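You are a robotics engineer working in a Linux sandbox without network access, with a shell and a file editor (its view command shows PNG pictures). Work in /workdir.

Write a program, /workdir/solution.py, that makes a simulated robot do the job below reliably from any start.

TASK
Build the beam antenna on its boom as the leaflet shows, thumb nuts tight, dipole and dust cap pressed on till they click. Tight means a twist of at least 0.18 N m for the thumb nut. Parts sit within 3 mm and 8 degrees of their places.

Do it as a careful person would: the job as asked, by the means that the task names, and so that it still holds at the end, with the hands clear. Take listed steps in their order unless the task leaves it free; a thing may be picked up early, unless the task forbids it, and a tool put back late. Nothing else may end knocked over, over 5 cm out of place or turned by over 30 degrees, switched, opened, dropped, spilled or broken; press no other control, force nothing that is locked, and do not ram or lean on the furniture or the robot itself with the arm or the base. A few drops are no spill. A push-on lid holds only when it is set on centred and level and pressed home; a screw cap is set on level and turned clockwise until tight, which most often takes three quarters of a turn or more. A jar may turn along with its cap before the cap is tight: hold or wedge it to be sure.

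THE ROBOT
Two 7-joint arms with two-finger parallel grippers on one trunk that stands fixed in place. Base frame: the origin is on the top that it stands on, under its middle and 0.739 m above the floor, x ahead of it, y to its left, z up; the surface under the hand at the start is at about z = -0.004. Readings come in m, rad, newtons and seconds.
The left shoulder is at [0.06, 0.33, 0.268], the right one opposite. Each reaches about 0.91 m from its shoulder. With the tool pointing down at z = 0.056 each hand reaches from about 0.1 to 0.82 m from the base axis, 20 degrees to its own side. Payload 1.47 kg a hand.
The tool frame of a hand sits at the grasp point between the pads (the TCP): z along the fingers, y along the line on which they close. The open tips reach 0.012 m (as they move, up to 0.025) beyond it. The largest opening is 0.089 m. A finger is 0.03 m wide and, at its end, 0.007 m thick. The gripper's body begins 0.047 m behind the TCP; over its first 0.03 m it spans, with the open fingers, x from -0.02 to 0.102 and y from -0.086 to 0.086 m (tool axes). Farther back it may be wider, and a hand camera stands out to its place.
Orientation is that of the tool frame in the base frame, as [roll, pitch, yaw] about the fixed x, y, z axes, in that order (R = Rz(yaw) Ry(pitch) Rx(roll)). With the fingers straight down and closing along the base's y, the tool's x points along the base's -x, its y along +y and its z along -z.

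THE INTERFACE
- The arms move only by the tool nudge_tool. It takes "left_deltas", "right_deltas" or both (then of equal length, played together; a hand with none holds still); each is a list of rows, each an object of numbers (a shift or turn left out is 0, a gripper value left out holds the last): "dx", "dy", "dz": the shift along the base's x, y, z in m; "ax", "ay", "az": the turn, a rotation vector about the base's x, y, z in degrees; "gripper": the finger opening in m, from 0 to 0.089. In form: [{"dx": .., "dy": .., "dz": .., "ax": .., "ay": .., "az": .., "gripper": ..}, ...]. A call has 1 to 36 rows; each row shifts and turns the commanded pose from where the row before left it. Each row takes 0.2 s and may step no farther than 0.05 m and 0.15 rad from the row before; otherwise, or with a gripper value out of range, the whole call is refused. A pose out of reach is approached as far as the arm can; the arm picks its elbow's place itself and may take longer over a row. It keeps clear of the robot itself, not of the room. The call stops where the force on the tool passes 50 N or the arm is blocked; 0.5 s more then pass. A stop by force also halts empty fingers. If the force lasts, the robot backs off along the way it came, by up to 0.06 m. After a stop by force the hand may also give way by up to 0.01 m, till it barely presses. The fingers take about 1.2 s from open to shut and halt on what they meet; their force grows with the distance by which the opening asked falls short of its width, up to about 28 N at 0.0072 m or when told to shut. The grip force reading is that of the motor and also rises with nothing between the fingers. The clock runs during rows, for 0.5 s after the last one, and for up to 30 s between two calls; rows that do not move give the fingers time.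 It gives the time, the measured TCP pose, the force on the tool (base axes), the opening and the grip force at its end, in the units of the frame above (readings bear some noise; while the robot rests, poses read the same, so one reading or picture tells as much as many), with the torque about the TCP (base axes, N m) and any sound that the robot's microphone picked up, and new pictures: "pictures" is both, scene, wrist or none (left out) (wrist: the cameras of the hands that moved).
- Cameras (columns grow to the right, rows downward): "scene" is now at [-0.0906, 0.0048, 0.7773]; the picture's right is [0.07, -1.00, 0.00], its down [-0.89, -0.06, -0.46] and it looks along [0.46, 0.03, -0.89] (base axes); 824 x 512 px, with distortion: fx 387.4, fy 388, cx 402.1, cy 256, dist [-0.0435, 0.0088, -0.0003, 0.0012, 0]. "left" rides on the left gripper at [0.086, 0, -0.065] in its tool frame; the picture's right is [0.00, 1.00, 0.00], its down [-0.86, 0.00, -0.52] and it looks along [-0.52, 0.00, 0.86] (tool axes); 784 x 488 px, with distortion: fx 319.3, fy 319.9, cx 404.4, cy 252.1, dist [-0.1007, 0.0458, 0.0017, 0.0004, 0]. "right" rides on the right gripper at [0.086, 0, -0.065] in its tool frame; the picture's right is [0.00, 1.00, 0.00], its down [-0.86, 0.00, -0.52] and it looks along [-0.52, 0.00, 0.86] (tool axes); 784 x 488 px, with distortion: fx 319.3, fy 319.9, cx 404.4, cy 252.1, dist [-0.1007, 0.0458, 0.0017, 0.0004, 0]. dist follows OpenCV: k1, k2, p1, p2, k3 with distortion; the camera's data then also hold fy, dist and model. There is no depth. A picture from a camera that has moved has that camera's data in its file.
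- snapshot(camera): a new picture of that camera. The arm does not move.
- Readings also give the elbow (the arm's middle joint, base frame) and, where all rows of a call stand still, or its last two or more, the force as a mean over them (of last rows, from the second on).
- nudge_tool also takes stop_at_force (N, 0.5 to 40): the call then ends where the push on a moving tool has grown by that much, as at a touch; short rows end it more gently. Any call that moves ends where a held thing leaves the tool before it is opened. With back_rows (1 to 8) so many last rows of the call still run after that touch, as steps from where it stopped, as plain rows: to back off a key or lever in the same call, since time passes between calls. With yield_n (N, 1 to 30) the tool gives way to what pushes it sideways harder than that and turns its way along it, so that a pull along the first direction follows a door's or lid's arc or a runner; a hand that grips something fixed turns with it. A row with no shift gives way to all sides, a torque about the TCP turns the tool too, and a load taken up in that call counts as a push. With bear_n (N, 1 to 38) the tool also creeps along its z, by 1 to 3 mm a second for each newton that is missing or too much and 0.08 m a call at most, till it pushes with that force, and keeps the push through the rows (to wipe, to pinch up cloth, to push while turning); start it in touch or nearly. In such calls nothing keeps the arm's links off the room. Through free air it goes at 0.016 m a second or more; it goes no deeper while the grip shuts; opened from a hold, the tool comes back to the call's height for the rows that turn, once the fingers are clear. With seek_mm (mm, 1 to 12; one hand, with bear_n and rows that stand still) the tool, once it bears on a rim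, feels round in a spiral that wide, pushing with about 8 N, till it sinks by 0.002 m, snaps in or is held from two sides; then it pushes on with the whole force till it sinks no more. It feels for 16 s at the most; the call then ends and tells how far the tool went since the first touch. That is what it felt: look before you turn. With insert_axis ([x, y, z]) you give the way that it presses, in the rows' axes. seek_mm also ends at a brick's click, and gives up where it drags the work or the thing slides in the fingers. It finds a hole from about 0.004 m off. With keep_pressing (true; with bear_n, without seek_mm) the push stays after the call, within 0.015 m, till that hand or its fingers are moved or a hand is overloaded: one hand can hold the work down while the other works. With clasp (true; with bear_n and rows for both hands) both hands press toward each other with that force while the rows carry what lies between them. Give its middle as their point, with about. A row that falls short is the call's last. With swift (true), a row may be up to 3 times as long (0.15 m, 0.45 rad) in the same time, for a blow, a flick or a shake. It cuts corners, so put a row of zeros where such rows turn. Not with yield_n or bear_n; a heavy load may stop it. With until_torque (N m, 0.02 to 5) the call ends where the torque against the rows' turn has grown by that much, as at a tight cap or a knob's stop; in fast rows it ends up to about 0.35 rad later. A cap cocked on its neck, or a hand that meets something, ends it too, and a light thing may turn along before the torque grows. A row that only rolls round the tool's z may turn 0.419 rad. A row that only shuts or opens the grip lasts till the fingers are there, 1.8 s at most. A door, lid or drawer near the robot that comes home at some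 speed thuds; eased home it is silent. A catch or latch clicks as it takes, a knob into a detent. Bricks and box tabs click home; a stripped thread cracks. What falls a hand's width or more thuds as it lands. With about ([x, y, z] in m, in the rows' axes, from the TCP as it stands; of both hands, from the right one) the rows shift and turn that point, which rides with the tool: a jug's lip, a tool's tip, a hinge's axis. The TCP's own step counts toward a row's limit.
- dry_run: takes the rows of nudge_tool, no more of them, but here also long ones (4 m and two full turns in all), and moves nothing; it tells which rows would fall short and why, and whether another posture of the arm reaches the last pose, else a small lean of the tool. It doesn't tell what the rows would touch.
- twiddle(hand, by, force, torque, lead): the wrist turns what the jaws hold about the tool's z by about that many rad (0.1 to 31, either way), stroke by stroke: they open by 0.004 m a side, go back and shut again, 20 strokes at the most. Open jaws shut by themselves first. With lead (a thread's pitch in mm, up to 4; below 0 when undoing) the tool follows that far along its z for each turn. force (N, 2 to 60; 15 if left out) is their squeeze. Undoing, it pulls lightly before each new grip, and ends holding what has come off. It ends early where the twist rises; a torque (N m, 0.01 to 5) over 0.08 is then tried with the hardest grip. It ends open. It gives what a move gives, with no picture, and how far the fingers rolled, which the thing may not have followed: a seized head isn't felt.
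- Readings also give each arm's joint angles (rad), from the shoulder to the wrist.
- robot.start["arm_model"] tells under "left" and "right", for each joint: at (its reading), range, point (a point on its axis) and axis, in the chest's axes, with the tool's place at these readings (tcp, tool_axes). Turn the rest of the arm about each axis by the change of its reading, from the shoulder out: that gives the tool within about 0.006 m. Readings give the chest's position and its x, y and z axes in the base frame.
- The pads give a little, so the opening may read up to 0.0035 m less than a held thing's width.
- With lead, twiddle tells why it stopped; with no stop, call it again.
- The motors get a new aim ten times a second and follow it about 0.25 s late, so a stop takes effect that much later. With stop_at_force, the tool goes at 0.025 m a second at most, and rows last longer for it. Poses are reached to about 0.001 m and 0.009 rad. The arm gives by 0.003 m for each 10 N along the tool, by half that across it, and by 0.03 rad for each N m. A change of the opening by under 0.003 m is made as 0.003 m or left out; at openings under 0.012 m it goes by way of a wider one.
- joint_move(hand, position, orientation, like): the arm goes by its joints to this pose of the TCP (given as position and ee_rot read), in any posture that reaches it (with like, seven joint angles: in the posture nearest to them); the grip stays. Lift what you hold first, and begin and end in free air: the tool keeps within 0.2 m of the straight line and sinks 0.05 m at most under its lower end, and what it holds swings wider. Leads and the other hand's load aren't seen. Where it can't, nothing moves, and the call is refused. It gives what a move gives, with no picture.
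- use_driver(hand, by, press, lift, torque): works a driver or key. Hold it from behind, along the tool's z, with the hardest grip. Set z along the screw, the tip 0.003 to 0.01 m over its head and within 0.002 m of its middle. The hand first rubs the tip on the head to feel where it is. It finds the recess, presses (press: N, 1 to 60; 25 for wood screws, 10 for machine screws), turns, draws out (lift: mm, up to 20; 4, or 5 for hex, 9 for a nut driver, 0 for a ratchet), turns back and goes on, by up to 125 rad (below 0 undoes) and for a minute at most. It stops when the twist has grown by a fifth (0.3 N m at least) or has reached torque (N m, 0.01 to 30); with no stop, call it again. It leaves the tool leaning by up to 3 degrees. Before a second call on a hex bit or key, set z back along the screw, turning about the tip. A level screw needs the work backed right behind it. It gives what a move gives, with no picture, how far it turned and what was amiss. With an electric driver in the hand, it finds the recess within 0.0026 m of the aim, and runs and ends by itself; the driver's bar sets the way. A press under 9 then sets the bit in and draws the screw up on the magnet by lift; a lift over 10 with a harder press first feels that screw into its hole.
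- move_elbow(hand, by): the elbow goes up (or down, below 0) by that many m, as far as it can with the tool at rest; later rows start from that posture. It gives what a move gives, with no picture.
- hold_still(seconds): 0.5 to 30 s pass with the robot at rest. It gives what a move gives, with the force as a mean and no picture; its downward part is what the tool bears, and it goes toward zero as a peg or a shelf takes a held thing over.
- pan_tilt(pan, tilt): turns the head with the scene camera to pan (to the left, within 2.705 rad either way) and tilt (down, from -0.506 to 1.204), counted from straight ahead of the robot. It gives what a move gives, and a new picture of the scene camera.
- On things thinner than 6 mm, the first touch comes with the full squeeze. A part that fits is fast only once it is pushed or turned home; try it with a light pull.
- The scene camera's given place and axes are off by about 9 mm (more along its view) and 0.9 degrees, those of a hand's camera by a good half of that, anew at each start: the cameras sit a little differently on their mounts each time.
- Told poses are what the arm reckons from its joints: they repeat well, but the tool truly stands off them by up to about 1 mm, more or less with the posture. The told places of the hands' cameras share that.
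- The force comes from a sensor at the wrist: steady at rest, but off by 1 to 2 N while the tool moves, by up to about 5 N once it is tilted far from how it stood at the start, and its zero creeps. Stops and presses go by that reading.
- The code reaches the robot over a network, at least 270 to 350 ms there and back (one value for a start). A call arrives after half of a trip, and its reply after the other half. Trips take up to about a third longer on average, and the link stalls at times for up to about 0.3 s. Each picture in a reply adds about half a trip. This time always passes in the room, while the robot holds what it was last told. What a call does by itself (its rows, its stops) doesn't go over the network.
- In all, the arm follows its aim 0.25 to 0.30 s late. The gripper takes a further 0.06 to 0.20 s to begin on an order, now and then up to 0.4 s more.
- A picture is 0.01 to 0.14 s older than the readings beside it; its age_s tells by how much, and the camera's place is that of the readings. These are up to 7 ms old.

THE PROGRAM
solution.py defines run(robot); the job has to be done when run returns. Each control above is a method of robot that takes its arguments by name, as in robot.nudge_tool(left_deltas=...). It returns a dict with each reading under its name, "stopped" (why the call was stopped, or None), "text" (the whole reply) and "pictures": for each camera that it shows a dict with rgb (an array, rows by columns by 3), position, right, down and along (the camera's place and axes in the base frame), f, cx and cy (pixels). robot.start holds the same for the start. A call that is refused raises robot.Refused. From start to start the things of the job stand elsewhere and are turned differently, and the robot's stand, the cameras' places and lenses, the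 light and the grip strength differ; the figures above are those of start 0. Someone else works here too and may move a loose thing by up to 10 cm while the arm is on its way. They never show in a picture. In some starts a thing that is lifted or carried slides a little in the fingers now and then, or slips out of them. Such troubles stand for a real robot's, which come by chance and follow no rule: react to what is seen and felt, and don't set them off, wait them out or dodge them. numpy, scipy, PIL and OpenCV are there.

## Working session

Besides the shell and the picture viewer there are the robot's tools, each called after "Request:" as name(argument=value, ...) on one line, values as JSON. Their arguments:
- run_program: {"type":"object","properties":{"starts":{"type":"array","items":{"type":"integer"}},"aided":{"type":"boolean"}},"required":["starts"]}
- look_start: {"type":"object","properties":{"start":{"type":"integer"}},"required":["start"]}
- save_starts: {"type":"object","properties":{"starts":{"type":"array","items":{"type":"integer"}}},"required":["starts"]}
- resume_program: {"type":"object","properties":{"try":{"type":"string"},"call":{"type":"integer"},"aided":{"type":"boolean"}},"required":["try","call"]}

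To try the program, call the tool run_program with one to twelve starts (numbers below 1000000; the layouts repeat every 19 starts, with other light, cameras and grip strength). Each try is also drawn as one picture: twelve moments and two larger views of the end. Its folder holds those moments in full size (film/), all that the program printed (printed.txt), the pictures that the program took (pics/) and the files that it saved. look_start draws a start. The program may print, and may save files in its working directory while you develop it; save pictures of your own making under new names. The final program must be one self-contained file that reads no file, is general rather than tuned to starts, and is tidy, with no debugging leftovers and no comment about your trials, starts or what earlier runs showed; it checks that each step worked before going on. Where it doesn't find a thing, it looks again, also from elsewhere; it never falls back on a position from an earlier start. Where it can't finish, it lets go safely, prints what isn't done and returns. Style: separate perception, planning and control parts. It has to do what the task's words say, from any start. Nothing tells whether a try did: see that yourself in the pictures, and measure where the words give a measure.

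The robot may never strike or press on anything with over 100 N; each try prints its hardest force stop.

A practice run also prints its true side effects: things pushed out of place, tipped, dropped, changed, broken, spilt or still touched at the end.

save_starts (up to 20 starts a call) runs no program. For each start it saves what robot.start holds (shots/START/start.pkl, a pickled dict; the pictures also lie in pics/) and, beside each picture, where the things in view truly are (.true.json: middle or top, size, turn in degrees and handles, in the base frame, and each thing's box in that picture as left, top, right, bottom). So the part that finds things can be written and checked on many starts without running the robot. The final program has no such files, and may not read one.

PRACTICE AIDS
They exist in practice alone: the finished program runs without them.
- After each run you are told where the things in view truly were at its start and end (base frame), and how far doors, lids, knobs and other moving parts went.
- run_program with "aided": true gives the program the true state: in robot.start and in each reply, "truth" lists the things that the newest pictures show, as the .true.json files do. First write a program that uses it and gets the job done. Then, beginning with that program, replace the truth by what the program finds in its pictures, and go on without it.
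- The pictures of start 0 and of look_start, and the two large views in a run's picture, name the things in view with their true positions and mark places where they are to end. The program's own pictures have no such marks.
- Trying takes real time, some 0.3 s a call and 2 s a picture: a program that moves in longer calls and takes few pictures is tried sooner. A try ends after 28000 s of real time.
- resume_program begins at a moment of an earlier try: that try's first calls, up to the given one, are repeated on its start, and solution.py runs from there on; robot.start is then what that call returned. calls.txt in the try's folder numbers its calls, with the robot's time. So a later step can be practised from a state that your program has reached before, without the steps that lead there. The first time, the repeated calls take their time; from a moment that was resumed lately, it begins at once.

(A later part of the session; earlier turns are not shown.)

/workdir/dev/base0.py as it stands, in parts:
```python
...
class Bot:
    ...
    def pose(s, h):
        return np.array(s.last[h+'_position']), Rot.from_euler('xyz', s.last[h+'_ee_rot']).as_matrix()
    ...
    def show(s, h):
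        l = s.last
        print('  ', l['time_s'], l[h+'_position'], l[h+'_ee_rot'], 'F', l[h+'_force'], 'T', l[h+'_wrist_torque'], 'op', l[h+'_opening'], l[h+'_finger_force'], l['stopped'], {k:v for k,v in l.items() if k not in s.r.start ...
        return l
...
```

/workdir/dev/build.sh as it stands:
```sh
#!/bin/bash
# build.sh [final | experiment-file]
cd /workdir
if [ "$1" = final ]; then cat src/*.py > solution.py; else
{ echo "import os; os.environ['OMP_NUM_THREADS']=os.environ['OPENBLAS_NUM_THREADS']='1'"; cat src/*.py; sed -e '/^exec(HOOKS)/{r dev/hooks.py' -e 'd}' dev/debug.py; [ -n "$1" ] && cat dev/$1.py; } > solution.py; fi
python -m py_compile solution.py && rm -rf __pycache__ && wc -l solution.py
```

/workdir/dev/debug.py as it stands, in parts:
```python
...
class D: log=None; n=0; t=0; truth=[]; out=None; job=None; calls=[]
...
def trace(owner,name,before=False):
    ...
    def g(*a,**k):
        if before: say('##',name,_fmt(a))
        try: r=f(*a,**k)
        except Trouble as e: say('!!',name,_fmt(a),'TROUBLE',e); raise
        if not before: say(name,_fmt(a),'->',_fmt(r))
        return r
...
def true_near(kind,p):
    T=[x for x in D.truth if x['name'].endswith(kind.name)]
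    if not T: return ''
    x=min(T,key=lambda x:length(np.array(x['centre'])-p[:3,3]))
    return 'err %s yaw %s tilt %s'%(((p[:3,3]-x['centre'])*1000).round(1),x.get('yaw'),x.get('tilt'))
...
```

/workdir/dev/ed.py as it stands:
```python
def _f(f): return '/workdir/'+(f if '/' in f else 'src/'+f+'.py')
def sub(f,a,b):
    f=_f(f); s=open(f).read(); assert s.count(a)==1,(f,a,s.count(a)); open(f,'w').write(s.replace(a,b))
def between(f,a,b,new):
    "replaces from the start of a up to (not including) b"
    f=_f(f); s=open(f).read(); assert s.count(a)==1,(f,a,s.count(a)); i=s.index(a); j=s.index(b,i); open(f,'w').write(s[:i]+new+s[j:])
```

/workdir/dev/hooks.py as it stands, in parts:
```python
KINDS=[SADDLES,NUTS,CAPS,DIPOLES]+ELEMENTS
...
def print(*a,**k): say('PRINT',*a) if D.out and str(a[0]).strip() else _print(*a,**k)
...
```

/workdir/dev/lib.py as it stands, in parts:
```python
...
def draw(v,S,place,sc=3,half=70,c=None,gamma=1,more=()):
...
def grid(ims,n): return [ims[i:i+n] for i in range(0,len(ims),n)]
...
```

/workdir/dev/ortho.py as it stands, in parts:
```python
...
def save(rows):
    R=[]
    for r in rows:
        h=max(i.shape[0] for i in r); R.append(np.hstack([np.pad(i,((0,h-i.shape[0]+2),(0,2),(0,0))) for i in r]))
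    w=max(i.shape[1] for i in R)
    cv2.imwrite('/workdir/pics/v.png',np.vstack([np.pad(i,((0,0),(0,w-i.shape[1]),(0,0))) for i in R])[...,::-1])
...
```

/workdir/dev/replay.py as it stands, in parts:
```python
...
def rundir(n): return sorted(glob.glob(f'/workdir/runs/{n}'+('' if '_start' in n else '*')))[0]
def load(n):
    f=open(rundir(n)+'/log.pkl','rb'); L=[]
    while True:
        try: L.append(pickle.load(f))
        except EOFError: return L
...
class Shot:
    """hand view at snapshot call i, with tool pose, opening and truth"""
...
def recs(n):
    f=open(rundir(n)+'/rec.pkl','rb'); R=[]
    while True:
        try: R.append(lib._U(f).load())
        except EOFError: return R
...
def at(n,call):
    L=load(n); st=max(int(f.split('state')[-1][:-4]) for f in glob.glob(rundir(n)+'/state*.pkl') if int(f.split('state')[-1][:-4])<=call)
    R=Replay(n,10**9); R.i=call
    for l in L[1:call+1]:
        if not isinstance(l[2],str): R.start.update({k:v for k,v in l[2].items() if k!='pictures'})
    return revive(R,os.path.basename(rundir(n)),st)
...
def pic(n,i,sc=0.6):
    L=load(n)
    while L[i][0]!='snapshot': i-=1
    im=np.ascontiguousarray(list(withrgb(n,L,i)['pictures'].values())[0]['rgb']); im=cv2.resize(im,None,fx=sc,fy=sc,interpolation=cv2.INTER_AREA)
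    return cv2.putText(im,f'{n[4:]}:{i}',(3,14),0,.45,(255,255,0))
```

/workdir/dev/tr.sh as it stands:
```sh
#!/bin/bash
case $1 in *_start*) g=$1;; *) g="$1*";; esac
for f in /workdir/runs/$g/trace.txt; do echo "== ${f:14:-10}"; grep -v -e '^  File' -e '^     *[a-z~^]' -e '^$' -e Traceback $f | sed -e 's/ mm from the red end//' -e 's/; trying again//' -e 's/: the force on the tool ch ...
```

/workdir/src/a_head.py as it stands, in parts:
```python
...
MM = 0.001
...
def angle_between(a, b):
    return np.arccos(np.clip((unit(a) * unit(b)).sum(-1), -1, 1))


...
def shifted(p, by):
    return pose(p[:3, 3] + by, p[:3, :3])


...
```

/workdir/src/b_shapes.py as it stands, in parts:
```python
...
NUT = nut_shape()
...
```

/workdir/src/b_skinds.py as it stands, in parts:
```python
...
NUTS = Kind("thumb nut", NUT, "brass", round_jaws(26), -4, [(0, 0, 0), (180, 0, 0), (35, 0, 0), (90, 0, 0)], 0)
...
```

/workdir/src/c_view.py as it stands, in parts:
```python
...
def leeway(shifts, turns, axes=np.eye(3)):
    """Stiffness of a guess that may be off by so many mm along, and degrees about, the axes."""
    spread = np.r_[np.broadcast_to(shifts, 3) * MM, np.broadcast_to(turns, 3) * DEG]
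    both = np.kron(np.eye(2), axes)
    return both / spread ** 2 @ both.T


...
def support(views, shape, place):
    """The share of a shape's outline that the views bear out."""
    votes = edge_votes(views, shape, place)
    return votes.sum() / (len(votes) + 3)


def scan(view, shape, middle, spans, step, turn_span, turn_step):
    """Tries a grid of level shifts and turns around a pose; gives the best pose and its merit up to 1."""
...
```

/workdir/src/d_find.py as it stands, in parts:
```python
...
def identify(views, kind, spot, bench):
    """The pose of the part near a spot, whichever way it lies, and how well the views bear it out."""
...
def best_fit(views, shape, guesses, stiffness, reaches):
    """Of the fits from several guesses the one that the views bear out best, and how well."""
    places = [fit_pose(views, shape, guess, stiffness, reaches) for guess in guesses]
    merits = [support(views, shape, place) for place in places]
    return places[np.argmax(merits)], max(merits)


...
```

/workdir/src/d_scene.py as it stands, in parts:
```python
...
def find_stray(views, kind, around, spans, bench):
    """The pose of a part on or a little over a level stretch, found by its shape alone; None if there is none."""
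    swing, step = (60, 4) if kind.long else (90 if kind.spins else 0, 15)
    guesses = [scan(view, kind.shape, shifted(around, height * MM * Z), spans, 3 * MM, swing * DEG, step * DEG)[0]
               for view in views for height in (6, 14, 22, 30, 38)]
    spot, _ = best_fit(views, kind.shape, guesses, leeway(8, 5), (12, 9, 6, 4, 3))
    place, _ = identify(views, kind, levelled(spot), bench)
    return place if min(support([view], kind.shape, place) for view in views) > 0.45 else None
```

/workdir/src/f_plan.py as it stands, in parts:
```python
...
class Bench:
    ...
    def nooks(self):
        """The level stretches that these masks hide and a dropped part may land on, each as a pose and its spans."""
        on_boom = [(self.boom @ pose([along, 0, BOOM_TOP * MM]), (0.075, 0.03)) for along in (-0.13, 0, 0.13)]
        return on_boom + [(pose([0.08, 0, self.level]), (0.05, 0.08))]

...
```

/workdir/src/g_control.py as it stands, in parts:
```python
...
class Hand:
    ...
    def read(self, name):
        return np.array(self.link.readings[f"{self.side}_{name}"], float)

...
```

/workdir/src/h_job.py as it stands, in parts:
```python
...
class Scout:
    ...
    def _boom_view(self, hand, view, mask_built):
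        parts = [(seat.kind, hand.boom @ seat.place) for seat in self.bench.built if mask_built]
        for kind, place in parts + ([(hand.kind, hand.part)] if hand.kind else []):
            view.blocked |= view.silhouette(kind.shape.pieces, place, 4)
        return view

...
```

```bash
cd /workdir && W=105 dev/tr.sh 056_start249 415 458 | head -10; W=135 dev/tr.sh 056_start251 570 584 | tail -4; W=125 dev/tr.sh 056_start251 675 822 | grep -v "identify.*err \[ *-\?[0-9][0-9][0-9]" | head -24; cd dev; python - <<'EOF'
from replay import *
save(grid([pic('056_start251',i,.5) for i in (682,700,712)],3))
EOF
```

```text
== 056_start249
423 740 identify thumb nut [311.1 303.5 78.7 | 90.0 -0.0 85.0] 0.29 err [ 17.1 155.5 3.7] yaw -159.0 tilt
426 748 identify thumb nut [310.6 307.6 74.2 | 90.0 -0.0 83.4] 0.16 err [ 16.6 159.6 -0.8] yaw -159.0 til
432 758 identify thumb nut [310.5 152.9 105.0 | 90.0 -0.0 -52.8] 0.26 err [16.5 4.9 30. ] yaw -159.0 tilt
435 763 identify thumb nut [305.9 155.0 97.3 | 90.0 -0.0 -14.2] 0.20 err [11.9 7. 22.3] yaw -159.0 tilt 0
441 772 identify thumb nut [289.4 25.7 73.8 | 90.0 0.0 -120.3] 0.19 err [ -4.6 -122.3 -1.2] yaw -159.0 ti
444 778 identify thumb nut [288.2 25.7 74.7 | 90.0 -0.0 84.7] 0.20 err [ -5.8 -122.3 -0.3] yaw -159.0 til
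453 794 identify thumb nut [130.5 -73.6 4.5 | 90.0 0.0 -120.5] 0.33 err [ 61.5 133.4 -0.5] yaw -2.0 tilt 
458 804 identify thumb nut [129.7 -74.8 5.6 | -168.0 4.3 0.2] 0.26 err [ 60.7 132.2 0.6] yaw -2.0 tilt 0
458 804 NOOK FAILED
573 1290 identify dipole [322.1 234.3 20.2 | -64.6 90.0 -155.4] 0.66 err [ 0.1 -0.7 -0.8] yaw -25.0 tilt 90
573 1290 take left grip(w4 lean100 c8.8) slant 10 spare 16
579 1308 > {'stop_at_force': 4} z44.5 F [-0.5, 0.1, 0.7] stopped in row 11 (left hand) TOUCH
583 1315 PRINT the hand met something beside the dipole
== 056_start251
675 1553 identify dipole [392.5 -90.9 89.3 | -0.0 -0.0 -83.2] 0.72 err [-0.5 -0.9 0.3] yaw -83.0 tilt 0
675 1553 NOOK [392.5 -90.9 89.3 | -0.0 -0.0 -83.2] err [-0.5 -0.9 0.3] yaw -83.0 tilt 0
675 1553 take right grip(w30 lean0 c1.5) slant 0 spare 16
680 1572 > {'stop_at_force': 4} z111.3 F [-0.1, -0.4, 1.9] stopped in row 10 (right hand) TOUCH
684 1577 PRINT the hand met something beside the dipole
686 1579 on_seat None err [-31.8 200.4 4.7] yaw -83.0 tilt 0
686 1579 ## near_seat left dipole 106 mm from
704 1612 EMPTY dipole [392.5 -90.9 89.3 | -0.0 -0.0 -83.2]
725 1677 EMPTY dipole [124.2 280.5 23.0 | -0.0 0.0 -7.0]
751 1797 EMPTY dipole [-11.3 321.0 23.0 | 0.0 -0.0 -157.0]
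759 1829 EMPTY dipole [523.7 -315.9 23.0 | 0.0 -0.0 -169.0]
784 1935 EMPTY dipole [189.5 502.6 23.0 | -0.0 -0.0 -21.0]
791 1946 EMPTY dipole [276.2 -437.3 23.0 | 0.0 -0.0 -151.0]
821 2074 EMPTY dipole [0.4 391.2 23.0 | -0.0 -0.0 -27.0]
822 2094 FAILED 12 time
```

View /workdir/pics/v.png

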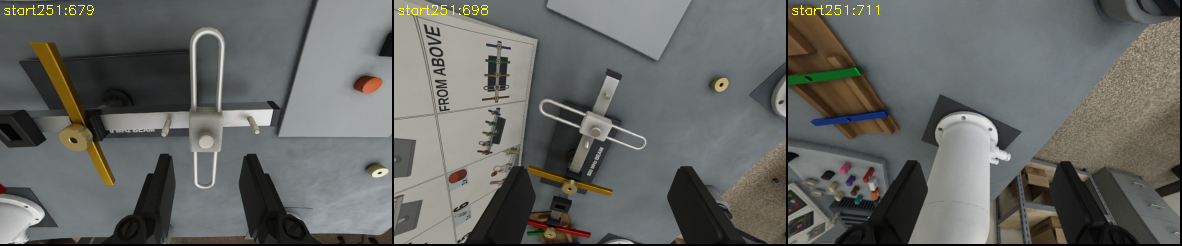

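```bash
cd /workdir/dev; python - <<'EOF' 2>&1 | grep -v " identify "
from replay import *
n='056_start249'; L=load(n); j=at(n,435); S=[Shot(n,i,L) for i in range(427,436) if L[i][0]=='snapshot']
V=[j.scout._boom_view(j.hands[s.side=='right'],s.view,True) for s in S]; p=pose([.294,.148,.075])
for vs in (V[:2],V[1:]):
    q,m=identify(vs,NUTS,p,j.scout.bench); print(show(q),m,[round(support([v],NUT,q),2) for v in vs])
around,spans=j.scout.bench.nooks()[1]
for v in V:
    print([((g[:3,3]/MM).round().tolist(),round(m,2)) for g,m in [scan(v,NUT,shifted(around,h*MM*Z),spans,3*MM,0,1) for h in (6,22)]])
save([[draw(v,NUT,q,2,(90,60)) for v in V]])
EOF
```

```text
[294.2 148.4 75.6 | -0.0 0.0 -1.2] 0.7603153585301384 [np.float64(0.78), np.float64(0.73)]
[294.1 148.2 75.3 | -0.0 0.0 15.0] 0.7443432905820042 [np.float64(0.73), np.float64(0.75)]
[([296.0, 163.0, 74.0], np.float64(0.52)), ([296.0, 169.0, 90.0], np.float64(0.51))]
[([299.0, 160.0, 74.0], np.float64(0.36)), ([308.0, 163.0, 90.0], np.float64(0.39))]
[([296.0, 163.0, 74.0], np.float64(0.42)), ([302.0, 217.0, 90.0], np.float64(0.41))]
```

View /workdir/pics/v.png

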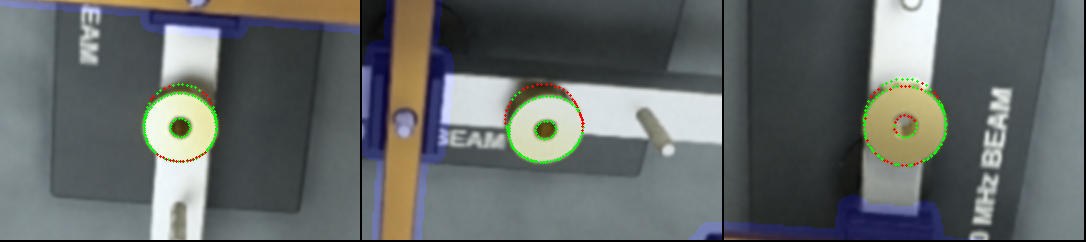

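```bash
cd /workdir/dev; python - <<'EOF'
from ed import *
sub('d_scene','''    spot, _ = best_fit(views, kind.shape, guesses, leeway(8, 5)''','''    grid = itertools.product(*[np.arange(-span, span + MM, 0.015) for span in spans], [-kind.shape.corners[:, 2].min()])
    guesses += [around @ pose(point) for point in grid]
    spot, _ = best_fit(views, kind.shape, guesses, leeway(8, 5)''')
EOF
cat > t_stray2.py <<'EOF'
from replay import *
from multiprocessing import Pool
import warnings; warnings.simplefilter('ignore')
lib.say=lambda *a:None
def cases(n):
    T=open(rundir(n)+'/trace.txt').read().split('\n'); a=None
    for l in T:
        if ' DROP ' in l: a=int(l.split()[0])
        if ' NOOK' in l:
            for r in recs(n):
                if r[1]=='identify' and a<r[0]<=int(l.split()[0]): yield n,r[0],KINDS.index(r[2])
def job(c):
    n,i,kind=c; kind=KINDS[kind]; L=load(n); j=at(n,i); b=j.scout.bench
    S=[Shot(n,k,L) for k in [k for k in range(i-12,i+1) if L[k][0]=='snapshot'][-2:]]
    V=[j.scout._boom_view(j.hands[s.side=='right'],s.view,True) for s in S]
    k=int(np.argmin([sum(angle_between(a[:3,3]-v.eye,v.pose[:3,2]) for v in V) for a,_ in b.nooks()])); t=time.process_time()
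    p=find_stray(V,kind,*b.nooks()[k],b); D.truth=S[1].truth
    return '%s %d %s nook%d %s'%(n[-3:],i,kind.name[:6],k,'-' if p is None else true_near(kind,p)[:22])
with Pool(2) as P: print('; '.join(P.map(job,[c for n in ('056_start249','056_start251') for c in cases(n)],1)))
EOF
timeout 570 python t_stray2.py
```

```text
249 199 saddle nook0 -; 249 202 saddle nook0 -; 249 208 saddle nook1 -; 249 211 saddle nook1 -; 249 217 saddle nook2 err [-0.1 -0.8 -0.6] y; 249 330 gold e nook0 -; 249 333 gold e nook0 -; 249 339 gold e nook1 -; 249 342 gold e nook1 -; 249 348 gold e nook2 err [-0.6  0.4 -1.5] y; 249 423 thumb  nook0 -; 249 426 thumb  nook0 -; 249 432 thumb  nook1 err [0.2 0.4 0.6] yaw ; 249 435 thumb  nook1 err [0.1 0.2 0.3] yaw ; 249 441 thumb  nook2 -; 249 444 thumb  nook2 -; 249 453 thumb  nook3 -; 249 458 thumb  nook3 -; 249 680 dipole nook0 -; 249 683 dipole nook0 -; 249 689 dipole nook1 -; 249 692 dipole nook1 -; 249 698 dipole nook2 err [0.2 0.1 0.6] yaw ; 249 808 dust c nook0 err [-0.3 -0.6  0.8] y; 249 811 dust c nook0 err [-0.2 -0.8  0.5] y; 249 817 dust c nook1 err [ 0.1 -0.6  0.1] y; 251 138 saddle nook0 err [-0.2 -0.4 -0.4] y; 251 301 gold e nook0 -; 251 304 gold e nook0 -; 251 310 gold e nook1 -; 251 313 gold e nook1 -; 251 321 gold e nook2 err [-0.6 -1.3 -1.9] y; 251 398 thumb  nook0 -; 251 401 thumb  nook0 -; 251 407 thumb  nook1 -; 251 410 thumb  nook1 -; 251 417 thumb  nook2 err [-0.1 -1.1 -1.1] y; 251 655 dipole nook0 -; 251 658 dipole nook0 -; 251 664 dipole nook1 -; 251 667 dipole nook1 -; 251 675 dipole nook2 err [-0.5 -0.9  0.3] y; 251 866 dust c nook0 -; 251 869 dust c nook0 -; 251 875 dust c nook1 -; 251 878 dust c nook1 -; 251 885 dust c nook2 -; 251 888 dust c nook2 -; 251 896 dust c nook3 -; 251 900 dust c nook3 -
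```

```bash
cd /workdir && dev/build.sh final && cp solution.py dev/final_057.txt && rm -rf dev/src_057 && cp -r src dev/src_057 && awk 'length>120' solution.py | wc -l && diff dev/final_050.txt solution.py | grep -c '^[<>]'
```

```text
2589 solution.py
0
74
```

Request:
run_program(starts=[252,253,254,255,256,257,258,259,260,261,262,268])

```text
start 252: the program ran to its end; ended at 2050 s after 851 calls; force stops 0; side effects: none; picture: runs/057_start252/film.png
truly, at the start (base frame, m): element saddle middle [0.598, -0.318, 0.008], turned 146.0 degrees; red element middle [0.365, 0.316, 0.019], turned -95.0 degrees; element saddle middle [0.453, -0.108, 0.008], turned -47.0 degrees; gold element middle [0.371, 0.391, 0.019], turned -95.0 degrees; element saddle middle [0.396, -0.563, 0.008], turned -16.0 degrees; green element middle [0.362, 0.278, 0.019], turned -95.0 degrees; element saddle middle [0.344, -0.286, 0.016], turned -131.0 degrees; blue element middle [0.368, 0.353, 0.019], turned -95.0 degrees; thumb nut middle [0.488, -0.3, 0.004], turned -178.0 degrees; thumb nut middle [0.272, -0.452, 0.008], turned 34.0 degrees; thumb nut middle [0.259, -0.359, 0.012], turned 36.0 degrees; thumb nut middle [0.435, -0.178, 0.004], turned -121.0 degrees; loop dipole middle [0.384, 0.442, 0.012], turned 81.0 degrees; dust cap middle [0.193, -0.371, 0.012], turned -107.0 degrees; antenna leaflet middle [0.613, -0.062, 0.13], turned -99.0 degrees; antenna boom middle [0.362, -0.026, 0.045], turned -99.0 degrees
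truly, at the end (base frame, m): element saddle middle [0.337, -0.187, 0.071], turned -98.0 degrees; red element middle [0.387, 0.134, 0.081], turned -99.0 degrees; element saddle middle [0.386, 0.134, 0.071], turned -99.0 degrees; gold element middle [0.363, -0.019, 0.081], turned -99.0 degrees; element saddle middle [0.363, -0.019, 0.071], turned 81.0 degrees; green element middle [0.35, -0.103, 0.081], turned -99.0 degrees; element saddle middle [0.35, -0.103, 0.071], turned -99.0 degrees; blue element middle [0.337, -0.187, 0.081], turned -98.0 degrees; thumb nut middle [0.337, -0.187, 0.092], turned 159.0 degrees; thumb nut middle [0.35, -0.103, 0.092], turned 102.0 degrees; thumb nut middle [0.363, -0.019, 0.092], turned 21.0 degrees; thumb nut middle [0.386, 0.134, 0.092], turned -70.0 degrees; loop dipole middle [0.375, 0.06, 0.092], turned -99.0 degrees; dust cap middle [0.375, 0.06, 0.109], turned -123.0 degrees; steward radio middle [0.249, -0.747, 0.075], turned -97.0 degrees; plan key middle [0.373, 0.511, 0.028], turned -99.0 degrees
the thumb nut slipped out of the fingers; trying again
The antenna is built.

start 253: the program ran to its end; ended at 1992 s after 809 calls; force stops 0; side effects: none; picture: runs/057_start253/film.png
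truly, at the start (base frame, m): element saddle middle [0.086, -0.207, 0.001], turned 131.0 degrees; red element middle [0.304, 0.491, 0.012], turned -52.0 degrees; element saddle middle [0.143, 0.088, 0.001], turned -154.0 degrees; gold element middle [0.257, 0.551, 0.012], turned -52.0 degrees; element saddle middle [0.503, -0.207, 0.001], turned -166.0 degrees; green element middle [0.327, 0.461, 0.012], turned -52.0 degrees; element saddle middle [0.262, -0.142, 0.005], turned 98.0 degrees; blue element middle [0.28, 0.521, 0.012], turned -52.0 degrees; thumb nut middle [0.426, 0.124, -0.003], turned -73.0 degrees; thumb nut middle [0.356, -0.24, 0.005], turned -88.0 degrees; thumb nut middle [0.153, -0.056, -0.003], turned 36.0 degrees; thumb nut middle [0.234, -0.393, -0.003], turned -146.0 degrees; loop dipole middle [0.355, 0.424, 0.021], turned -52.0 degrees; dust cap middle [0.375, -0.184, 0.006], turned -157.0 degrees; parts board middle [0.356, -0.181, -0.006], turned -92.0 degrees; element rest middle [0.309, 0.484, 0.0], turned -52.0 degrees
truly, at the end (base frame, m): element saddle middle [0.318, 0.063, 0.064], turned 91.0 degrees; red element middle [0.313, 0.303, 0.074], turned -89.0 degrees; element saddle middle [0.313, 0.304, 0.064], turned -89.0 degrees; gold element middle [0.316, 0.148, 0.074], turned -89.0 degrees; element saddle middle [0.319, -0.021, 0.064], turned -89.0 degrees; green element middle [0.318, 0.064, 0.074], turned -89.0 degrees; element saddle middle [0.316, 0.148, 0.064], turned 92.0 degrees; blue element middle [0.32, -0.021, 0.074], turned -89.0 degrees; thumb nut middle [0.316, 0.148, 0.085], turned -86.0 degrees; thumb nut middle [0.318, 0.063, 0.085], turned -87.0 degrees; thumb nut middle [0.313, 0.303, 0.085],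 turned -21.0 degrees; thumb nut middle [0.32, -0.022, 0.085], turned 178.0 degrees; loop dipole middle [0.315, 0.228, 0.085], turned -89.0 degrees; dust cap middle [0.315, 0.228, 0.102], turned -111.0 degrees; steward radio middle [0.219, -0.591, 0.069], turned -91.0 degrees; steward radio middle [0.33, -0.589, 0.069], turned -87.0 degrees
the saddle has been moved; trying again
The antenna is built.

start 254: the program ran to its end; ended at 2103 s after 926 calls; force stops 0; side effects: none; picture: runs/057_start254/film.png
truly, at the start (base frame, m): element saddle middle [0.112, -0.059, 0.009], turned -101.0 degrees; red element middle [0.481, 0.357, 0.02], turned -117.0 degrees; element saddle middle [0.41, -0.419, 0.017], turned -163.0 degrees; gold element middle [0.515, 0.425, 0.02], turned -117.0 degrees; element saddle middle [0.258, -0.508, 0.009], turned 138.0 degrees; green element middle [0.464, 0.323, 0.02], turned -117.0 degrees; element saddle middle [0.451, -0.08, 0.009], turned 161.0 degrees; blue element middle [0.498, 0.391, 0.02], turned -117.0 degrees; thumb nut middle [0.061, -0.217, 0.005], turned -20.0 degrees; thumb nut middle [0.426, -0.175, 0.005], turned -57.0 degrees; thumb nut middle [0.425, -0.49, 0.005], turned 62.0 degrees; thumb nut middle [0.266, -0.241, 0.013], turned -119.0 degrees; loop dipole middle [0.444, 0.282, 0.028], turned -117.0 degrees; dust cap middle [0.11, -0.262, 0.005], turned -126.0 degrees; element rest middle [0.477, 0.349, 0.008], turned -117.0 degrees; repeater antenna middle [0.508, 0.524, 0.044], turned -97.0 degrees
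truly, at the end (base frame, m): element saddle middle [0.372, 0.169, 0.072], turned -98.0 degrees; red element middle [0.372, 0.169, 0.082], turned -97.0 degrees; element saddle middle [0.341, -0.069, 0.072], turned -97.0 degrees; gold element middle [0.352, 0.016, 0.082], turned -97.0 degrees; element saddle middle [0.33, -0.153, 0.072], turned 83.0 degrees; green element middle [0.341, -0.069, 0.082], turned 83.0 degrees; element saddle middle [0.352, 0.016, 0.072], turned -97.0 degrees; blue element middle [0.33, -0.153, 0.082], turned -97.0 degrees; thumb nut middle [0.372, 0.169, 0.093], turned 28.0 degrees; thumb nut middle [0.352, 0.016, 0.093], turned -54.0 degrees; thumb nut middle [0.33, -0.153, 0.093], turned 70.0 degrees; thumb nut middle [0.341, -0.069, 0.093], turned -100.0 degrees; loop dipole middle [0.362, 0.095, 0.093], turned -98.0 degrees; dust cap middle [0.362, 0.095, 0.11], turned -42.0 degrees; steward radio middle [0.254, -0.715, 0.076], turned -95.0 degrees; steward radio middle [0.145, -0.701, 0.076], turned -99.0 degrees
the saddle has been moved; trying again
the red element slipped out of the fingers; trying again
The antenna is built.

start 255: the program ran to its end; ended at 2387 s after 1041 calls; force stops 0; side effects: none; picture: runs/057_start255/film.png
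truly, at the start (base frame, m): element saddle middle [0.358, -0.4, 0.004], turned -46.0 degrees; red element middle [0.369, 0.471, 0.015], turned -91.0 degrees; element saddle middle [0.457, -0.24, 0.012], turned -61.0 degrees; gold element middle [0.37, 0.547, 0.015], turned -91.0 degrees; element saddle middle [0.227, 0.008, 0.004], turned 159.0 degrees; green element middle [0.369, 0.433, 0.015], turned -91.0 degrees; element saddle middle [0.449, -0.124, 0.008], turned 163.0 degrees; blue element middle [0.37, 0.509, 0.015], turned -91.0 degrees; thumb nut middle [0.304, -0.267, 0.008], turned -102.0 degrees; thumb nut middle [0.541, -0.288, 0.0], turned 56.0 degrees; thumb nut middle [0.45, -0.452, 0.0], turned -103.0 degrees; thumb nut middle [0.376, -0.192, 0.008], turned -136.0 degrees; loop dipole middle [0.296, 0.371, 0.013], turned 180.0 degrees; dust cap middle [0.139, -0.128, 0.001], turned -127.0 degrees; parts board middle [0.379, -0.238, -0.003], turned -85.0 degrees; antenna boom middle [0.34, 0.079, 0.041], turned -87.0 degrees
truly, at the end (base frame, m): element saddle middle [0.34, 0.088, 0.067], turned 93.0 degrees; red element middle [0.332, 0.242, 0.077], turned -88.0 degrees; element saddle middle [0.333, 0.242, 0.067], turned -87.0 degrees; gold element middle [0.34, 0.088, 0.077], turned 93.0 degrees; element saddle middle [0.347, -0.083, 0.067], turned 93.0 degrees; green element middle [0.344, 0.002, 0.077], turned -87.0 degrees; element saddle middle [0.343, 0.002, 0.067], turned -87.0 degrees; blue element middle [0.348, -0.083, 0.077], turned 92.0 degrees; thumb nut middle [0.34, 0.087, 0.088], turned -86.0 degrees; thumb nut middle [0.343, 0.002, 0.088], turned 100.0 degrees; thumb nut middle [0.347, -0.083, 0.088], turned -17.0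 degrees; thumb nut middle [0.333, 0.242, 0.088], turned -24.0 degrees; loop dipole middle [0.336, 0.167, 0.088], turned -88.0 degrees; dust cap middle [0.336, 0.167, 0.105], turned -112.0 degrees; steward radio middle [0.26, -0.655, 0.072], turned -89.0 degrees; steward radio middle [0.151, -0.659, 0.072], turned -84.0 degrees
the left arm stopped: stopped (left hand): the held thing left the tool; the commanded pose is now the measured one; trying again
the fingers missed the gold element; trying again
the right hand stopped: stopped in row 3 (right hand): the force on the tool changed by as much as was asked; the commanded pose now lies on the row's line, as far along as the tool got; trying again
the fingers missed the gold element; trying again
the right arm stopped: stopped (right hand): the held thing left the tool; the commanded pose is now the measured one; trying again
the hand met something beside the thumb nut; trying again
the thumb nut slipped out of the fingers; trying again
The antenna is built.

start 256: the program ran to its end; ended at 1827 s after 791 calls; force stops 0; side effects: none; picture: runs/057_start256/film.png
truly, at the start (base frame, m): element saddle middle [0.385, -0.336, 0.013], turned -63.0 degrees; red element middle [0.324, 0.329, 0.016], turned -64.0 degrees; element saddle middle [0.489, -0.224, 0.005], turned -33.0 degrees; gold element middle [0.291, 0.397, 0.016], turned -64.0 degrees; element saddle middle [0.424, -0.429, 0.009], turned 130.0 degrees; green element middle [0.341, 0.295, 0.016], turned -64.0 degrees; element saddle middle [0.438, -0.335, 0.013], turned 143.0 degrees; blue element middle [0.307, 0.363, 0.016], turned -64.0 degrees; thumb nut middle [0.151, -0.15, 0.001], turned -45.0 degrees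; thumb nut middle [0.606, -0.266, 0.001], turned -108.0 degrees; thumb nut middle [0.423, -0.546, 0.001], turned -13.0 degrees; thumb nut middle [0.372, -0.493, 0.001], turned -39.0 degrees; loop dipole middle [0.198, 0.104, 0.009], turned 14.0 degrees; dust cap middle [0.456, -0.149, 0.002], turned 152.0 degrees; antenna leaflet middle [0.575, 0.035, 0.127], turned -85.0 degrees; antenna boom middle [0.343, -0.012, 0.042], turned -84.0 degrees
truly, at the end (base frame, m): element saddle middle [0.36, -0.174, 0.068], turned -84.0 degrees; red element middle [0.326, 0.15, 0.078], turned -84.0 degrees; element saddle middle [0.326, 0.15, 0.068], turned 96.0 degrees; gold element middle [0.341, -0.005, 0.078], turned -85.0 degrees; element saddle middle [0.351, -0.09, 0.068], turned -86.0 degrees; green element middle [0.35, -0.09, 0.078], turned -87.0 degrees; element saddle middle [0.342, -0.005, 0.068], turned -84.0 degrees; blue element middle [0.36, -0.174, 0.078], turned -84.0 degrees; thumb nut middle [0.326, 0.15, 0.089], turned 19.0 degrees; thumb nut middle [0.359, -0.174, 0.089], turned -91.0 degrees; thumb nut middle [0.35, -0.089, 0.089], turned 45.0 degrees; thumb nut middle [0.342, -0.005, 0.089], turned 88.0 degrees; loop dipole middle [0.334, 0.075, 0.089], turned -84.0 degrees; dust cap middle [0.334, 0.075, 0.106], turned 159.0 degrees; purple channel crystal middle [0.263, 0.575, 0.02], turned -84.0 degrees; pink channel crystal middle [0.269, 0.516, 0.02], turned -84.0 degrees
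The antenna is built.

start 257: the program ran to its end; ended at 2365 s after 1033 calls; force stops 0; side effects: none; picture: runs/057_start257/film.png
truly, at the start (base frame, m): element saddle middle [0.4, -0.111, 0.005], turned -161.0 degrees; red element middle [0.164, 0.17, 0.016], turned -63.0 degrees; element saddle middle [0.5, -0.512, 0.009], turned 84.0 degrees; gold element middle [0.13, 0.237, 0.016], turned -63.0 degrees; element saddle middle [0.572, -0.375, 0.005], turned 53.0 degrees; green element middle [0.182, 0.136, 0.016], turned -63.0 degrees; element saddle middle [0.386, -0.445, 0.013], turned -101.0 degrees; blue element middle [0.147, 0.203, 0.016], turned -63.0 degrees; thumb nut middle [0.218, -0.276, 0.001], turned 87.0 degrees; thumb nut middle [0.315, -0.453, 0.009], turned 64.0 degrees; thumb nut middle [0.23, -0.446, 0.001], turned 85.0 degrees; thumb nut middle [0.252, -0.528, 0.001], turned 133.0 degrees; loop dipole middle [0.202, 0.095, 0.025], turned -63.0 degrees; dust cap middle [0.43, -0.284, 0.002], turned 35.0 degrees; antenna leaflet middle [0.555, -0.123, 0.127], turned -86.0 degrees; parts board middle [0.382, -0.478, -0.002], turned -83.0 degrees
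truly, at the end (base frame, m): element saddle middle [0.298, -0.007, 0.068], turned -83.0 degrees; red element middle [0.297, -0.007, 0.078], turned 96.0 degrees; element saddle middle [0.323, -0.245, 0.068], turned 97.0 degrees; gold element middle [0.314, -0.161, 0.078], turned -84.0 degrees; element saddle middle [0.332, -0.33, 0.068], turned 96.0 degrees; green element middle [0.323, -0.245, 0.078], turned 96.0 degrees; element saddle middle [0.314, -0.161, 0.068], turned -84.0 degrees; blue element middle [0.332, -0.33, 0.078], turned -84.0 degrees; thumb nut middle [0.333, -0.33, 0.089], turned -126.0 degrees; thumb nut middle [0.314, -0.161, 0.089], turned 62.0 degrees; thumb nut middle [0.297, -0.007, 0.089], turned 168.0 degrees; thumb nut middle [0.324, -0.246, 0.089], turned 133.0 degrees; loop dipole middle [0.306, -0.082, 0.089], turned -84.0 degrees; dust cap middle [0.306, -0.082, 0.106], turned 52.0 degrees; blade fuse middle [0.274, 0.544, 0.018], turned -84.0 degrees; clamp nut middle [0.326, 0.549, 0.019], turned -84.0 degrees
the red element has been moved; trying again
the left arm stopped: stopped (left hand): the held thing left the tool; the commanded pose is now the measured one; trying again
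The antenna is built.

start 258: the program ran to its end; ended at 1776 s after 735 calls; force stops 0; side effects: none; picture: runs/057_start258/film.png
truly, at the start (base frame, m): element saddle middle [0.264, -0.138, 0.009], turned 2.0 degrees; red element middle [0.389, 0.389, 0.021], turned -61.0 degrees; element saddle middle [0.356, -0.489, 0.009], turned 37.0 degrees; gold element middle [0.352, 0.455, 0.021], turned -61.0 degrees; element saddle middle [0.209, -0.367, 0.009], turned -67.0 degrees; green element middle [0.408, 0.356, 0.021], turned -61.0 degrees; element saddle middle [0.187, -0.266, 0.009], turned 170.0 degrees; blue element middle [0.371, 0.422, 0.021], turned -61.0 degrees; thumb nut middle [0.464, -0.432, 0.006], turned -25.0 degrees; thumb nut middle [0.148, -0.073, 0.006], turned 156.0 degrees; thumb nut middle [0.452, -0.211, 0.014], turned 133.0 degrees; thumb nut middle [0.533, -0.262, 0.006], turned -32.0 degrees; loop dipole middle [0.431, 0.316, 0.029], turned -61.0 degrees; dust cap middle [0.262, -0.456, 0.006], turned -153.0 degrees; element rest middle [0.394, 0.381, 0.009], turned -61.0 degrees; antenna leaflet middle [0.607, 0.04, 0.131], turned -88.0 degrees
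truly, at the end (base frame, m): element saddle middle [0.346, 0.189, 0.072], turned 92.0 degrees; red element middle [0.347, 0.19, 0.083], turned -88.0 degrees; element saddle middle [0.36, -0.135, 0.072], turned 92.0 degrees; gold element middle [0.353, 0.035, 0.083], turned -89.0 degrees; element saddle middle [0.357, -0.05, 0.072], turned -87.0 degrees; green element middle [0.356, -0.05, 0.083], turned -87.0 degrees; element saddle middle [0.353, 0.035, 0.072], turned -88.0 degrees; blue element middle [0.36, -0.135, 0.083], turned -88.0 degrees; thumb nut middle [0.353, 0.035, 0.094], turned 64.0 degrees; thumb nut middle [0.347, 0.19, 0.094], turned 176.0 degrees; thumb nut middle [0.361, -0.135, 0.094], turned 138.0 degrees; thumb nut middle [0.357, -0.05, 0.094], turned 18.0 degrees; loop dipole middle [0.35, 0.115, 0.093], turned -88.0 degrees; dust cap middle [0.35, 0.115, 0.11], turned -145.0 degrees; plan key middle [0.262, 0.557, 0.03], turned -88.0 degrees; steward radio middle [0.27, -0.706, 0.077], turned -90.0 degrees
The antenna is built.

start 259: the program ran to its end; ended at 1977 s after 824 calls; force stops 0; side effects: none; picture: runs/057_start259/film.png
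truly, at the start (base frame, m): element saddle middle [0.257, -0.188, 0.004], turned -48.0 degrees; red element middle [0.291, 0.397, 0.016], turned -58.0 degrees; element saddle middle [0.64, -0.147, 0.004], turned 30.0 degrees; gold element middle [0.251, 0.462, 0.016], turned -58.0 degrees; element saddle middle [0.24, -0.048, 0.004], turned -7.0 degrees; green element middle [0.311, 0.365, 0.016], turned -58.0 degrees; element saddle middle [0.358, -0.487, 0.004], turned -32.0 degrees; blue element middle [0.271, 0.429, 0.016], turned -58.0 degrees; thumb nut middle [0.306, -0.348, 0.001], turned -175.0 degrees; thumb nut middle [0.238, -0.131, 0.001], turned 62.0 degrees; thumb nut middle [0.493, -0.068, 0.001], turned -101.0 degrees; thumb nut middle [0.454, -0.408, 0.001], turned 38.0 degrees; loop dipole middle [0.335, 0.325, 0.024], turned -58.0 degrees; dust cap middle [0.475, -0.451, 0.001], turned 16.0 degrees; parts board middle [0.428, -0.299, -0.002], turned -85.0 degrees; antenna leaflet middle [0.626, 0.142, 0.126], turned -85.0 degrees
truly, at the end (base frame, m): element saddle middle [0.377, 0.037, 0.067], turned -86.0 degrees; red element middle [0.363, 0.193, 0.078], turned -84.0 degrees; element saddle middle [0.384, -0.046, 0.067], turned 95.0 degrees; gold element middle [0.377, 0.038, 0.078], turned -85.0 degrees; element saddle middle [0.362, 0.193, 0.067], turned -85.0 degrees; green element middle [0.384, -0.046, 0.078], turned -84.0 degrees; element saddle middle [0.392, -0.131, 0.067], turned 95.0 degrees; blue element middle [0.392, -0.131, 0.078], turned -85.0 degrees; thumb nut middle [0.384, -0.046, 0.089], turned 123.0 degrees; thumb nut middle [0.362, 0.193, 0.089], turned -15.0 degrees; thumb nut middle [0.376, 0.038, 0.089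], turned -117.0 degrees; thumb nut middle [0.392, -0.131, 0.089], turned 136.0 degrees; loop dipole middle [0.369, 0.118, 0.088], turned -85.0 degrees; dust cap middle [0.369, 0.118, 0.105], turned 23.0 degrees; plan key middle [0.258, 0.554, 0.025], turned -85.0 degrees; steward radio middle [0.223, -0.716, 0.072], turned -82.0 degrees
the thumb nut has been moved; trying again
The antenna is built.

start 260: the program ran to its end; ended at 1816 s after 757 calls; force stops 0; side effects: none; picture: runs/057_start260/film.png
truly, at the start (base frame, m): element saddle middle [0.547, -0.252, 0.008], turned -168.0 degrees; red element middle [0.445, 0.477, 0.019], turned -98.0 degrees; element saddle middle [0.199, -0.214, 0.008], turned -161.0 degrees; gold element middle [0.455, 0.552, 0.019], turned -98.0 degrees; element saddle middle [0.218, 0.062, 0.008], turned -15.0 degrees; green element middle [0.44, 0.439, 0.019], turned -98.0 degrees; element saddle middle [0.291, -0.365, 0.008], turned -5.0 degrees; blue element middle [0.45, 0.515, 0.019], turned -98.0 degrees; thumb nut middle [0.422, 0.112, 0.004], turned 4.0 degrees; thumb nut middle [0.36, -0.393, 0.004], turned -175.0 degrees; thumb nut middle [0.504, -0.17, 0.004], turned -88.0 degrees; thumb nut middle [0.608, -0.301, 0.004], turned -156.0 degrees; loop dipole middle [0.434, 0.394, 0.027], turned -98.0 degrees; dust cap middle [0.195, -0.162, 0.004], turned 171.0 degrees; antenna leaflet middle [0.551, 0.125, 0.129], turned -87.0 degrees; parts board middle [0.36, -0.212, 0.001], turned -87.0 degrees
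truly, at the end (base frame, m): element saddle middle [0.332, -0.042, 0.071], turned -88.0 degrees; red element middle [0.318, 0.282, 0.081], turned 93.0 degrees; element saddle middle [0.324, 0.127, 0.071], turned -87.0 degrees; gold element middle [0.324, 0.127, 0.081], turned 93.0 degrees; element saddle middle [0.317, 0.282, 0.071], turned 93.0 degrees; green element middle [0.328, 0.042, 0.081], turned 92.0 degrees; element saddle middle [0.328, 0.042, 0.071], turned 93.0 degrees; blue element middle [0.332, -0.042, 0.081], turned -88.0 degrees; thumb nut middle [0.317, 0.282, 0.092], turned -8.0 degrees; thumb nut middle [0.328, 0.042, 0.092], turned -130.0 degrees; thumb nut middle [0.324, 0.127, 0.092], turned -27.0 degrees; thumb nut middle [0.332, -0.043, 0.092], turned -130.0 degrees; loop dipole middle [0.32, 0.207, 0.091], turned -88.0 degrees; dust cap middle [0.32, 0.207, 0.109], turned -161.0 degrees; steward radio middle [0.245, -0.615, 0.075], turned -89.0 degrees; steward radio middle [0.355, -0.609, 0.075], turned -85.0 degrees
The antenna is built.

start 261: the program ran to its end; ended at 2267 s after 1035 calls; force stops 0; side effects: none; picture: runs/057_start261/film.png
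truly, at the start (base frame, m): element saddle middle [0.48, -0.299, 0.004], turned -65.0 degrees; red element middle [0.267, 0.26, 0.015], turned -88.0 degrees; element saddle middle [0.192, -0.233, 0.004], turned 102.0 degrees; gold element middle [0.264, 0.336, 0.015], turned -88.0 degrees; element saddle middle [0.162, -0.408, 0.004], turned 115.0 degrees; green element middle [0.269, 0.222, 0.015], turned -88.0 degrees; element saddle middle [0.5, -0.512, 0.008], turned -99.0 degrees; blue element middle [0.266, 0.298, 0.015], turned -88.0 degrees; thumb nut middle [0.575, -0.365, 0.0], turned -178.0 degrees; thumb nut middle [0.474, -0.243, 0.0], turned -38.0 degrees; thumb nut middle [0.174, -0.338, 0.0], turned 54.0 degrees; loop dipole middle [0.271, 0.176, 0.024], turned -88.0 degrees; dust cap middle [0.393, -0.524, 0.009], turned 79.0 degrees; antenna boom middle [0.376, -0.106, 0.041], turned -90.0 degrees; element rest middle [0.268, 0.251, 0.003], turned -88.0 degrees; antenna leaflet middle [0.63, -0.102, 0.126], turned -90.0 degrees
truly, at the end (base frame, m): element saddle middle [0.376, -0.098, 0.067], turned 90.0 degrees; red element middle [0.374, 0.057, 0.077], turned -90.0 degrees; element saddle middle [0.375, 0.057, 0.067], turned 90.0 degrees; gold element middle [0.375, -0.097, 0.077], turned -90.0 degrees; element saddle middle [0.376, -0.183, 0.067], turned 90.0 degrees; green element middle [0.376, -0.183, 0.077], turned -89.0 degrees; element saddle middle [0.377, -0.268, 0.067], turned -90.0 degrees; blue element middle [0.377, -0.268, 0.077], turned -89.0 degrees; thumb nut middle [0.377, -0.268, 0.088], turned -148.0 degrees; thumb nut middle [0.376, -0.098, 0.088], turned -42.0 degrees; thumb nut middle [0.376, -0.183, 0.088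], turned -61.0 degrees; thumb nut middle [0.375, 0.057, 0.088], turned 12.0 degrees; loop dipole middle [0.375, -0.018, 0.088], turned -90.0 degrees; dust cap middle [0.375, -0.018, 0.105], turned 103.0 degrees; orange link plug middle [0.301, 0.546, 0.016], turned -90.0 degrees; black link plug middle [0.301, 0.606, 0.016], turned -90.0 degrees
the red element slipped out of the fingers; trying again
The antenna is built.

start 262: the program ran to its end; ended at 2063 s after 850 calls; force stops 0; side effects: none; picture: runs/057_start262/film.png
truly, at the start (base frame, m): element saddle middle [0.204, -0.338, 0.009], turned -52.0 degrees; red element middle [0.272, 0.303, 0.02], turned -64.0 degrees; element saddle middle [0.484, -0.454, 0.013], turned 65.0 degrees; gold element middle [0.24, 0.371, 0.02], turned -64.0 degrees; green element middle [0.289, 0.269, 0.02], turned -64.0 degrees; element saddle middle [0.523, -0.321, 0.009], turned 19.0 degrees; blue element middle [0.256, 0.337, 0.02], turned -64.0 degrees; thumb nut middle [0.452, -0.115, 0.005], turned 71.0 degrees; thumb nut middle [0.278, -0.288, 0.013], turned -14.0 degrees; thumb nut middle [0.18, -0.011, 0.005], turned -22.0 degrees; loop dipole middle [0.309, 0.227, 0.029], turned -64.0 degrees; dust cap middle [0.119, -0.14, 0.006], turned -135.0 degrees; antenna leaflet middle [0.574, 0.022, 0.131], turned -86.0 degrees; antenna boom middle [0.335, -0.029, 0.046], turned -85.0 degrees; parts board middle [0.381, -0.359, 0.002], turned -85.0 degrees; element rest middle [0.276, 0.295, 0.008], turned -64.0 degrees
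truly, at the end (base frame, m): element saddle middle [0.322, 0.133, 0.072], turned 94.0 degrees; red element middle [0.322, 0.133, 0.082], turned -85.0 degrees; element saddle middle [0.347, -0.191, 0.072], turned 94.0 degrees; gold element middle [0.334, -0.022, 0.082], turned -85.0 degrees; element saddle middle [0.341, -0.107, 0.072], turned 94.0 degrees; green element middle [0.341, -0.107, 0.082], turned -86.0 degrees; element saddle middle [0.334, -0.022, 0.072], turned 95.0 degrees; blue element middle [0.347, -0.191, 0.082], turned -85.0 degrees; thumb nut middle [0.347, -0.191, 0.093], turned 77.0 degrees; thumb nut middle [0.334, -0.022, 0.093], turned -116.0 degrees; thumb nut middle [0.34, -0.106, 0.093], turned -29.0 degrees; thumb nut middle [0.322, 0.133, 0.093], turned -83.0 degrees; loop dipole middle [0.328, 0.058, 0.093], turned -86.0 degrees; dust cap middle [0.328, 0.058, 0.11], turned 169.0 degrees; purple channel crystal middle [0.271, 0.56, 0.024], turned -85.0 degrees; pink channel crystal middle [0.275, 0.5, 0.024], turned -85.0 degrees
The antenna is built.

start 268: the program ran to its end; ended at 2117 s after 904 calls; force stops 0; side effects: none; picture: runs/057_start268/film.png
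truly, at the start (base frame, m): element saddle middle [0.558, -0.153, 0.008], turned 28.0 degrees; red element middle [0.448, 0.546, 0.019], turned -83.0 degrees; element saddle middle [0.388, 0.082, 0.008], turned 93.0 degrees; gold element middle [0.439, 0.622, 0.019], turned -83.0 degrees; element saddle middle [0.235, -0.054, 0.016], turned -34.0 degrees; green element middle [0.452, 0.508, 0.019], turned -83.0 degrees; element saddle middle [0.473, -0.098, 0.008], turned -20.0 degrees; blue element middle [0.443, 0.584, 0.019], turned -83.0 degrees; thumb nut middle [0.15, 0.092, 0.004], turned -91.0 degrees; thumb nut middle [0.219, -0.244, 0.006], turned -161.0 degrees; thumb nut middle [0.339, -0.097, 0.012], turned 68.0 degrees; thumb nut middle [0.069, -0.207, 0.004], turned -2.0 degrees; loop dipole middle [0.458, 0.463, 0.028], turned -83.0 degrees; dust cap middle [0.129, -0.073, 0.005], turned -124.0 degrees; element rest middle [0.449, 0.537, 0.007], turned -83.0 degrees; antenna leaflet middle [0.538, 0.184, 0.13], turned -94.0 degrees
truly, at the end (base frame, m): element saddle middle [0.287, 0.026, 0.071], turned 85.0 degrees; red element middle [0.312, 0.349, 0.081], turned -94.0 degrees; element saddle middle [0.3, 0.196, 0.071], turned 85.0 degrees; gold element middle [0.301, 0.196, 0.081], turned -94.0 degrees; element saddle middle [0.311, 0.349, 0.071], turned 86.0 degrees; green element middle [0.293, 0.11, 0.081], turned 85.0 degrees; element saddle middle [0.293, 0.11, 0.071], turned 86.0 degrees; blue element middle [0.287, 0.026, 0.081], turned -95.0 degrees; thumb nut middle [0.312, 0.35, 0.092], turned 107.0 degrees; thumb nut middle [0.293, 0.11, 0.092], turned 145.0 degrees; thumb nut middle [0.287, 0.026, 0.092], turned 86.0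 degrees; thumb nut middle [0.3, 0.195, 0.092], turned -140.0 degrees; loop dipole middle [0.306, 0.275, 0.092], turned -94.0 degrees; dust cap middle [0.306, 0.275, 0.109], turned 165.0 degrees; steward radio middle [0.24, -0.54, 0.076], turned -92.0 degrees; steward radio middle [0.13, -0.531, 0.076], turned -96.0 degrees
the thumb nut has shifted in the fingers; trying again
the hand met something beside the thumb nut; trying again
The antenna is built.
```

```bash
cd /workdir; for d in runs/057_start*; do echo "== ${d:14}: $(sed -e 's/; trying again//' -e 's/; the commanded.*//' -e 's/stopped (.* hand): //' $d/printed.txt | cut -c1-90 | tr '\n' '|')"; done
```

```text
== 252: the thumb nut slipped out of the fingers|The antenna is built.|
== 253: the saddle has been moved|The antenna is built.|
== 254: the saddle has been moved|the red element slipped out of the fingers|The antenna is built.|
== 255: the left arm stopped: the held thing left the tool|the fingers missed the gold element|the right hand stopped: stopped in row 3 (right hand): the force on the tool changed by as|the fingers missed the gold element|the right arm stopped: the held thing left the tool|the hand met something beside the thumb nut|the thumb nut slipped out of the fingers|The antenna is built.|
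== 256: The antenna is built.|
== 257: the red element has been moved|the left arm stopped: the held thing left the tool|The antenna is built.|
== 258: The antenna is built.|
== 259: the thumb nut has been moved|The antenna is built.|
== 260: The antenna is built.|
== 261: the red element slipped out of the fingers|The antenna is built.|
== 262: The antenna is built.|
== 268: the thumb nut has shifted in the fingers|the hand met something beside the thumb nut|The antenna is built.|
```

```bash
cd /workdir && cmp solution.py dev/final_057.txt && cmp solution.py runs/057_start255/solution.py && echo "tested build is in place"; grep -nE "open\(|pickle|imwrite|np\.save|np\.load|truth|TODO|debug" solution.py; grep -nE "^(import|from) " solution.py; grep -n "print(" solution.py
```

```text
tested build is in place
6:import contextlib
7:import itertools
9:import cv2
10:import numpy as np
11:from scipy.spatial import ConvexHull
12:from scipy.spatial.transform import Rotation
2534:                print(f"{trouble}; trying again")
2586:        print(f"Stopped: {trouble}.")
2589:    print("Not done: " + ", ".join(seat.name for seat in left_to_do) if left_to_do else "The antenna is built.")
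```

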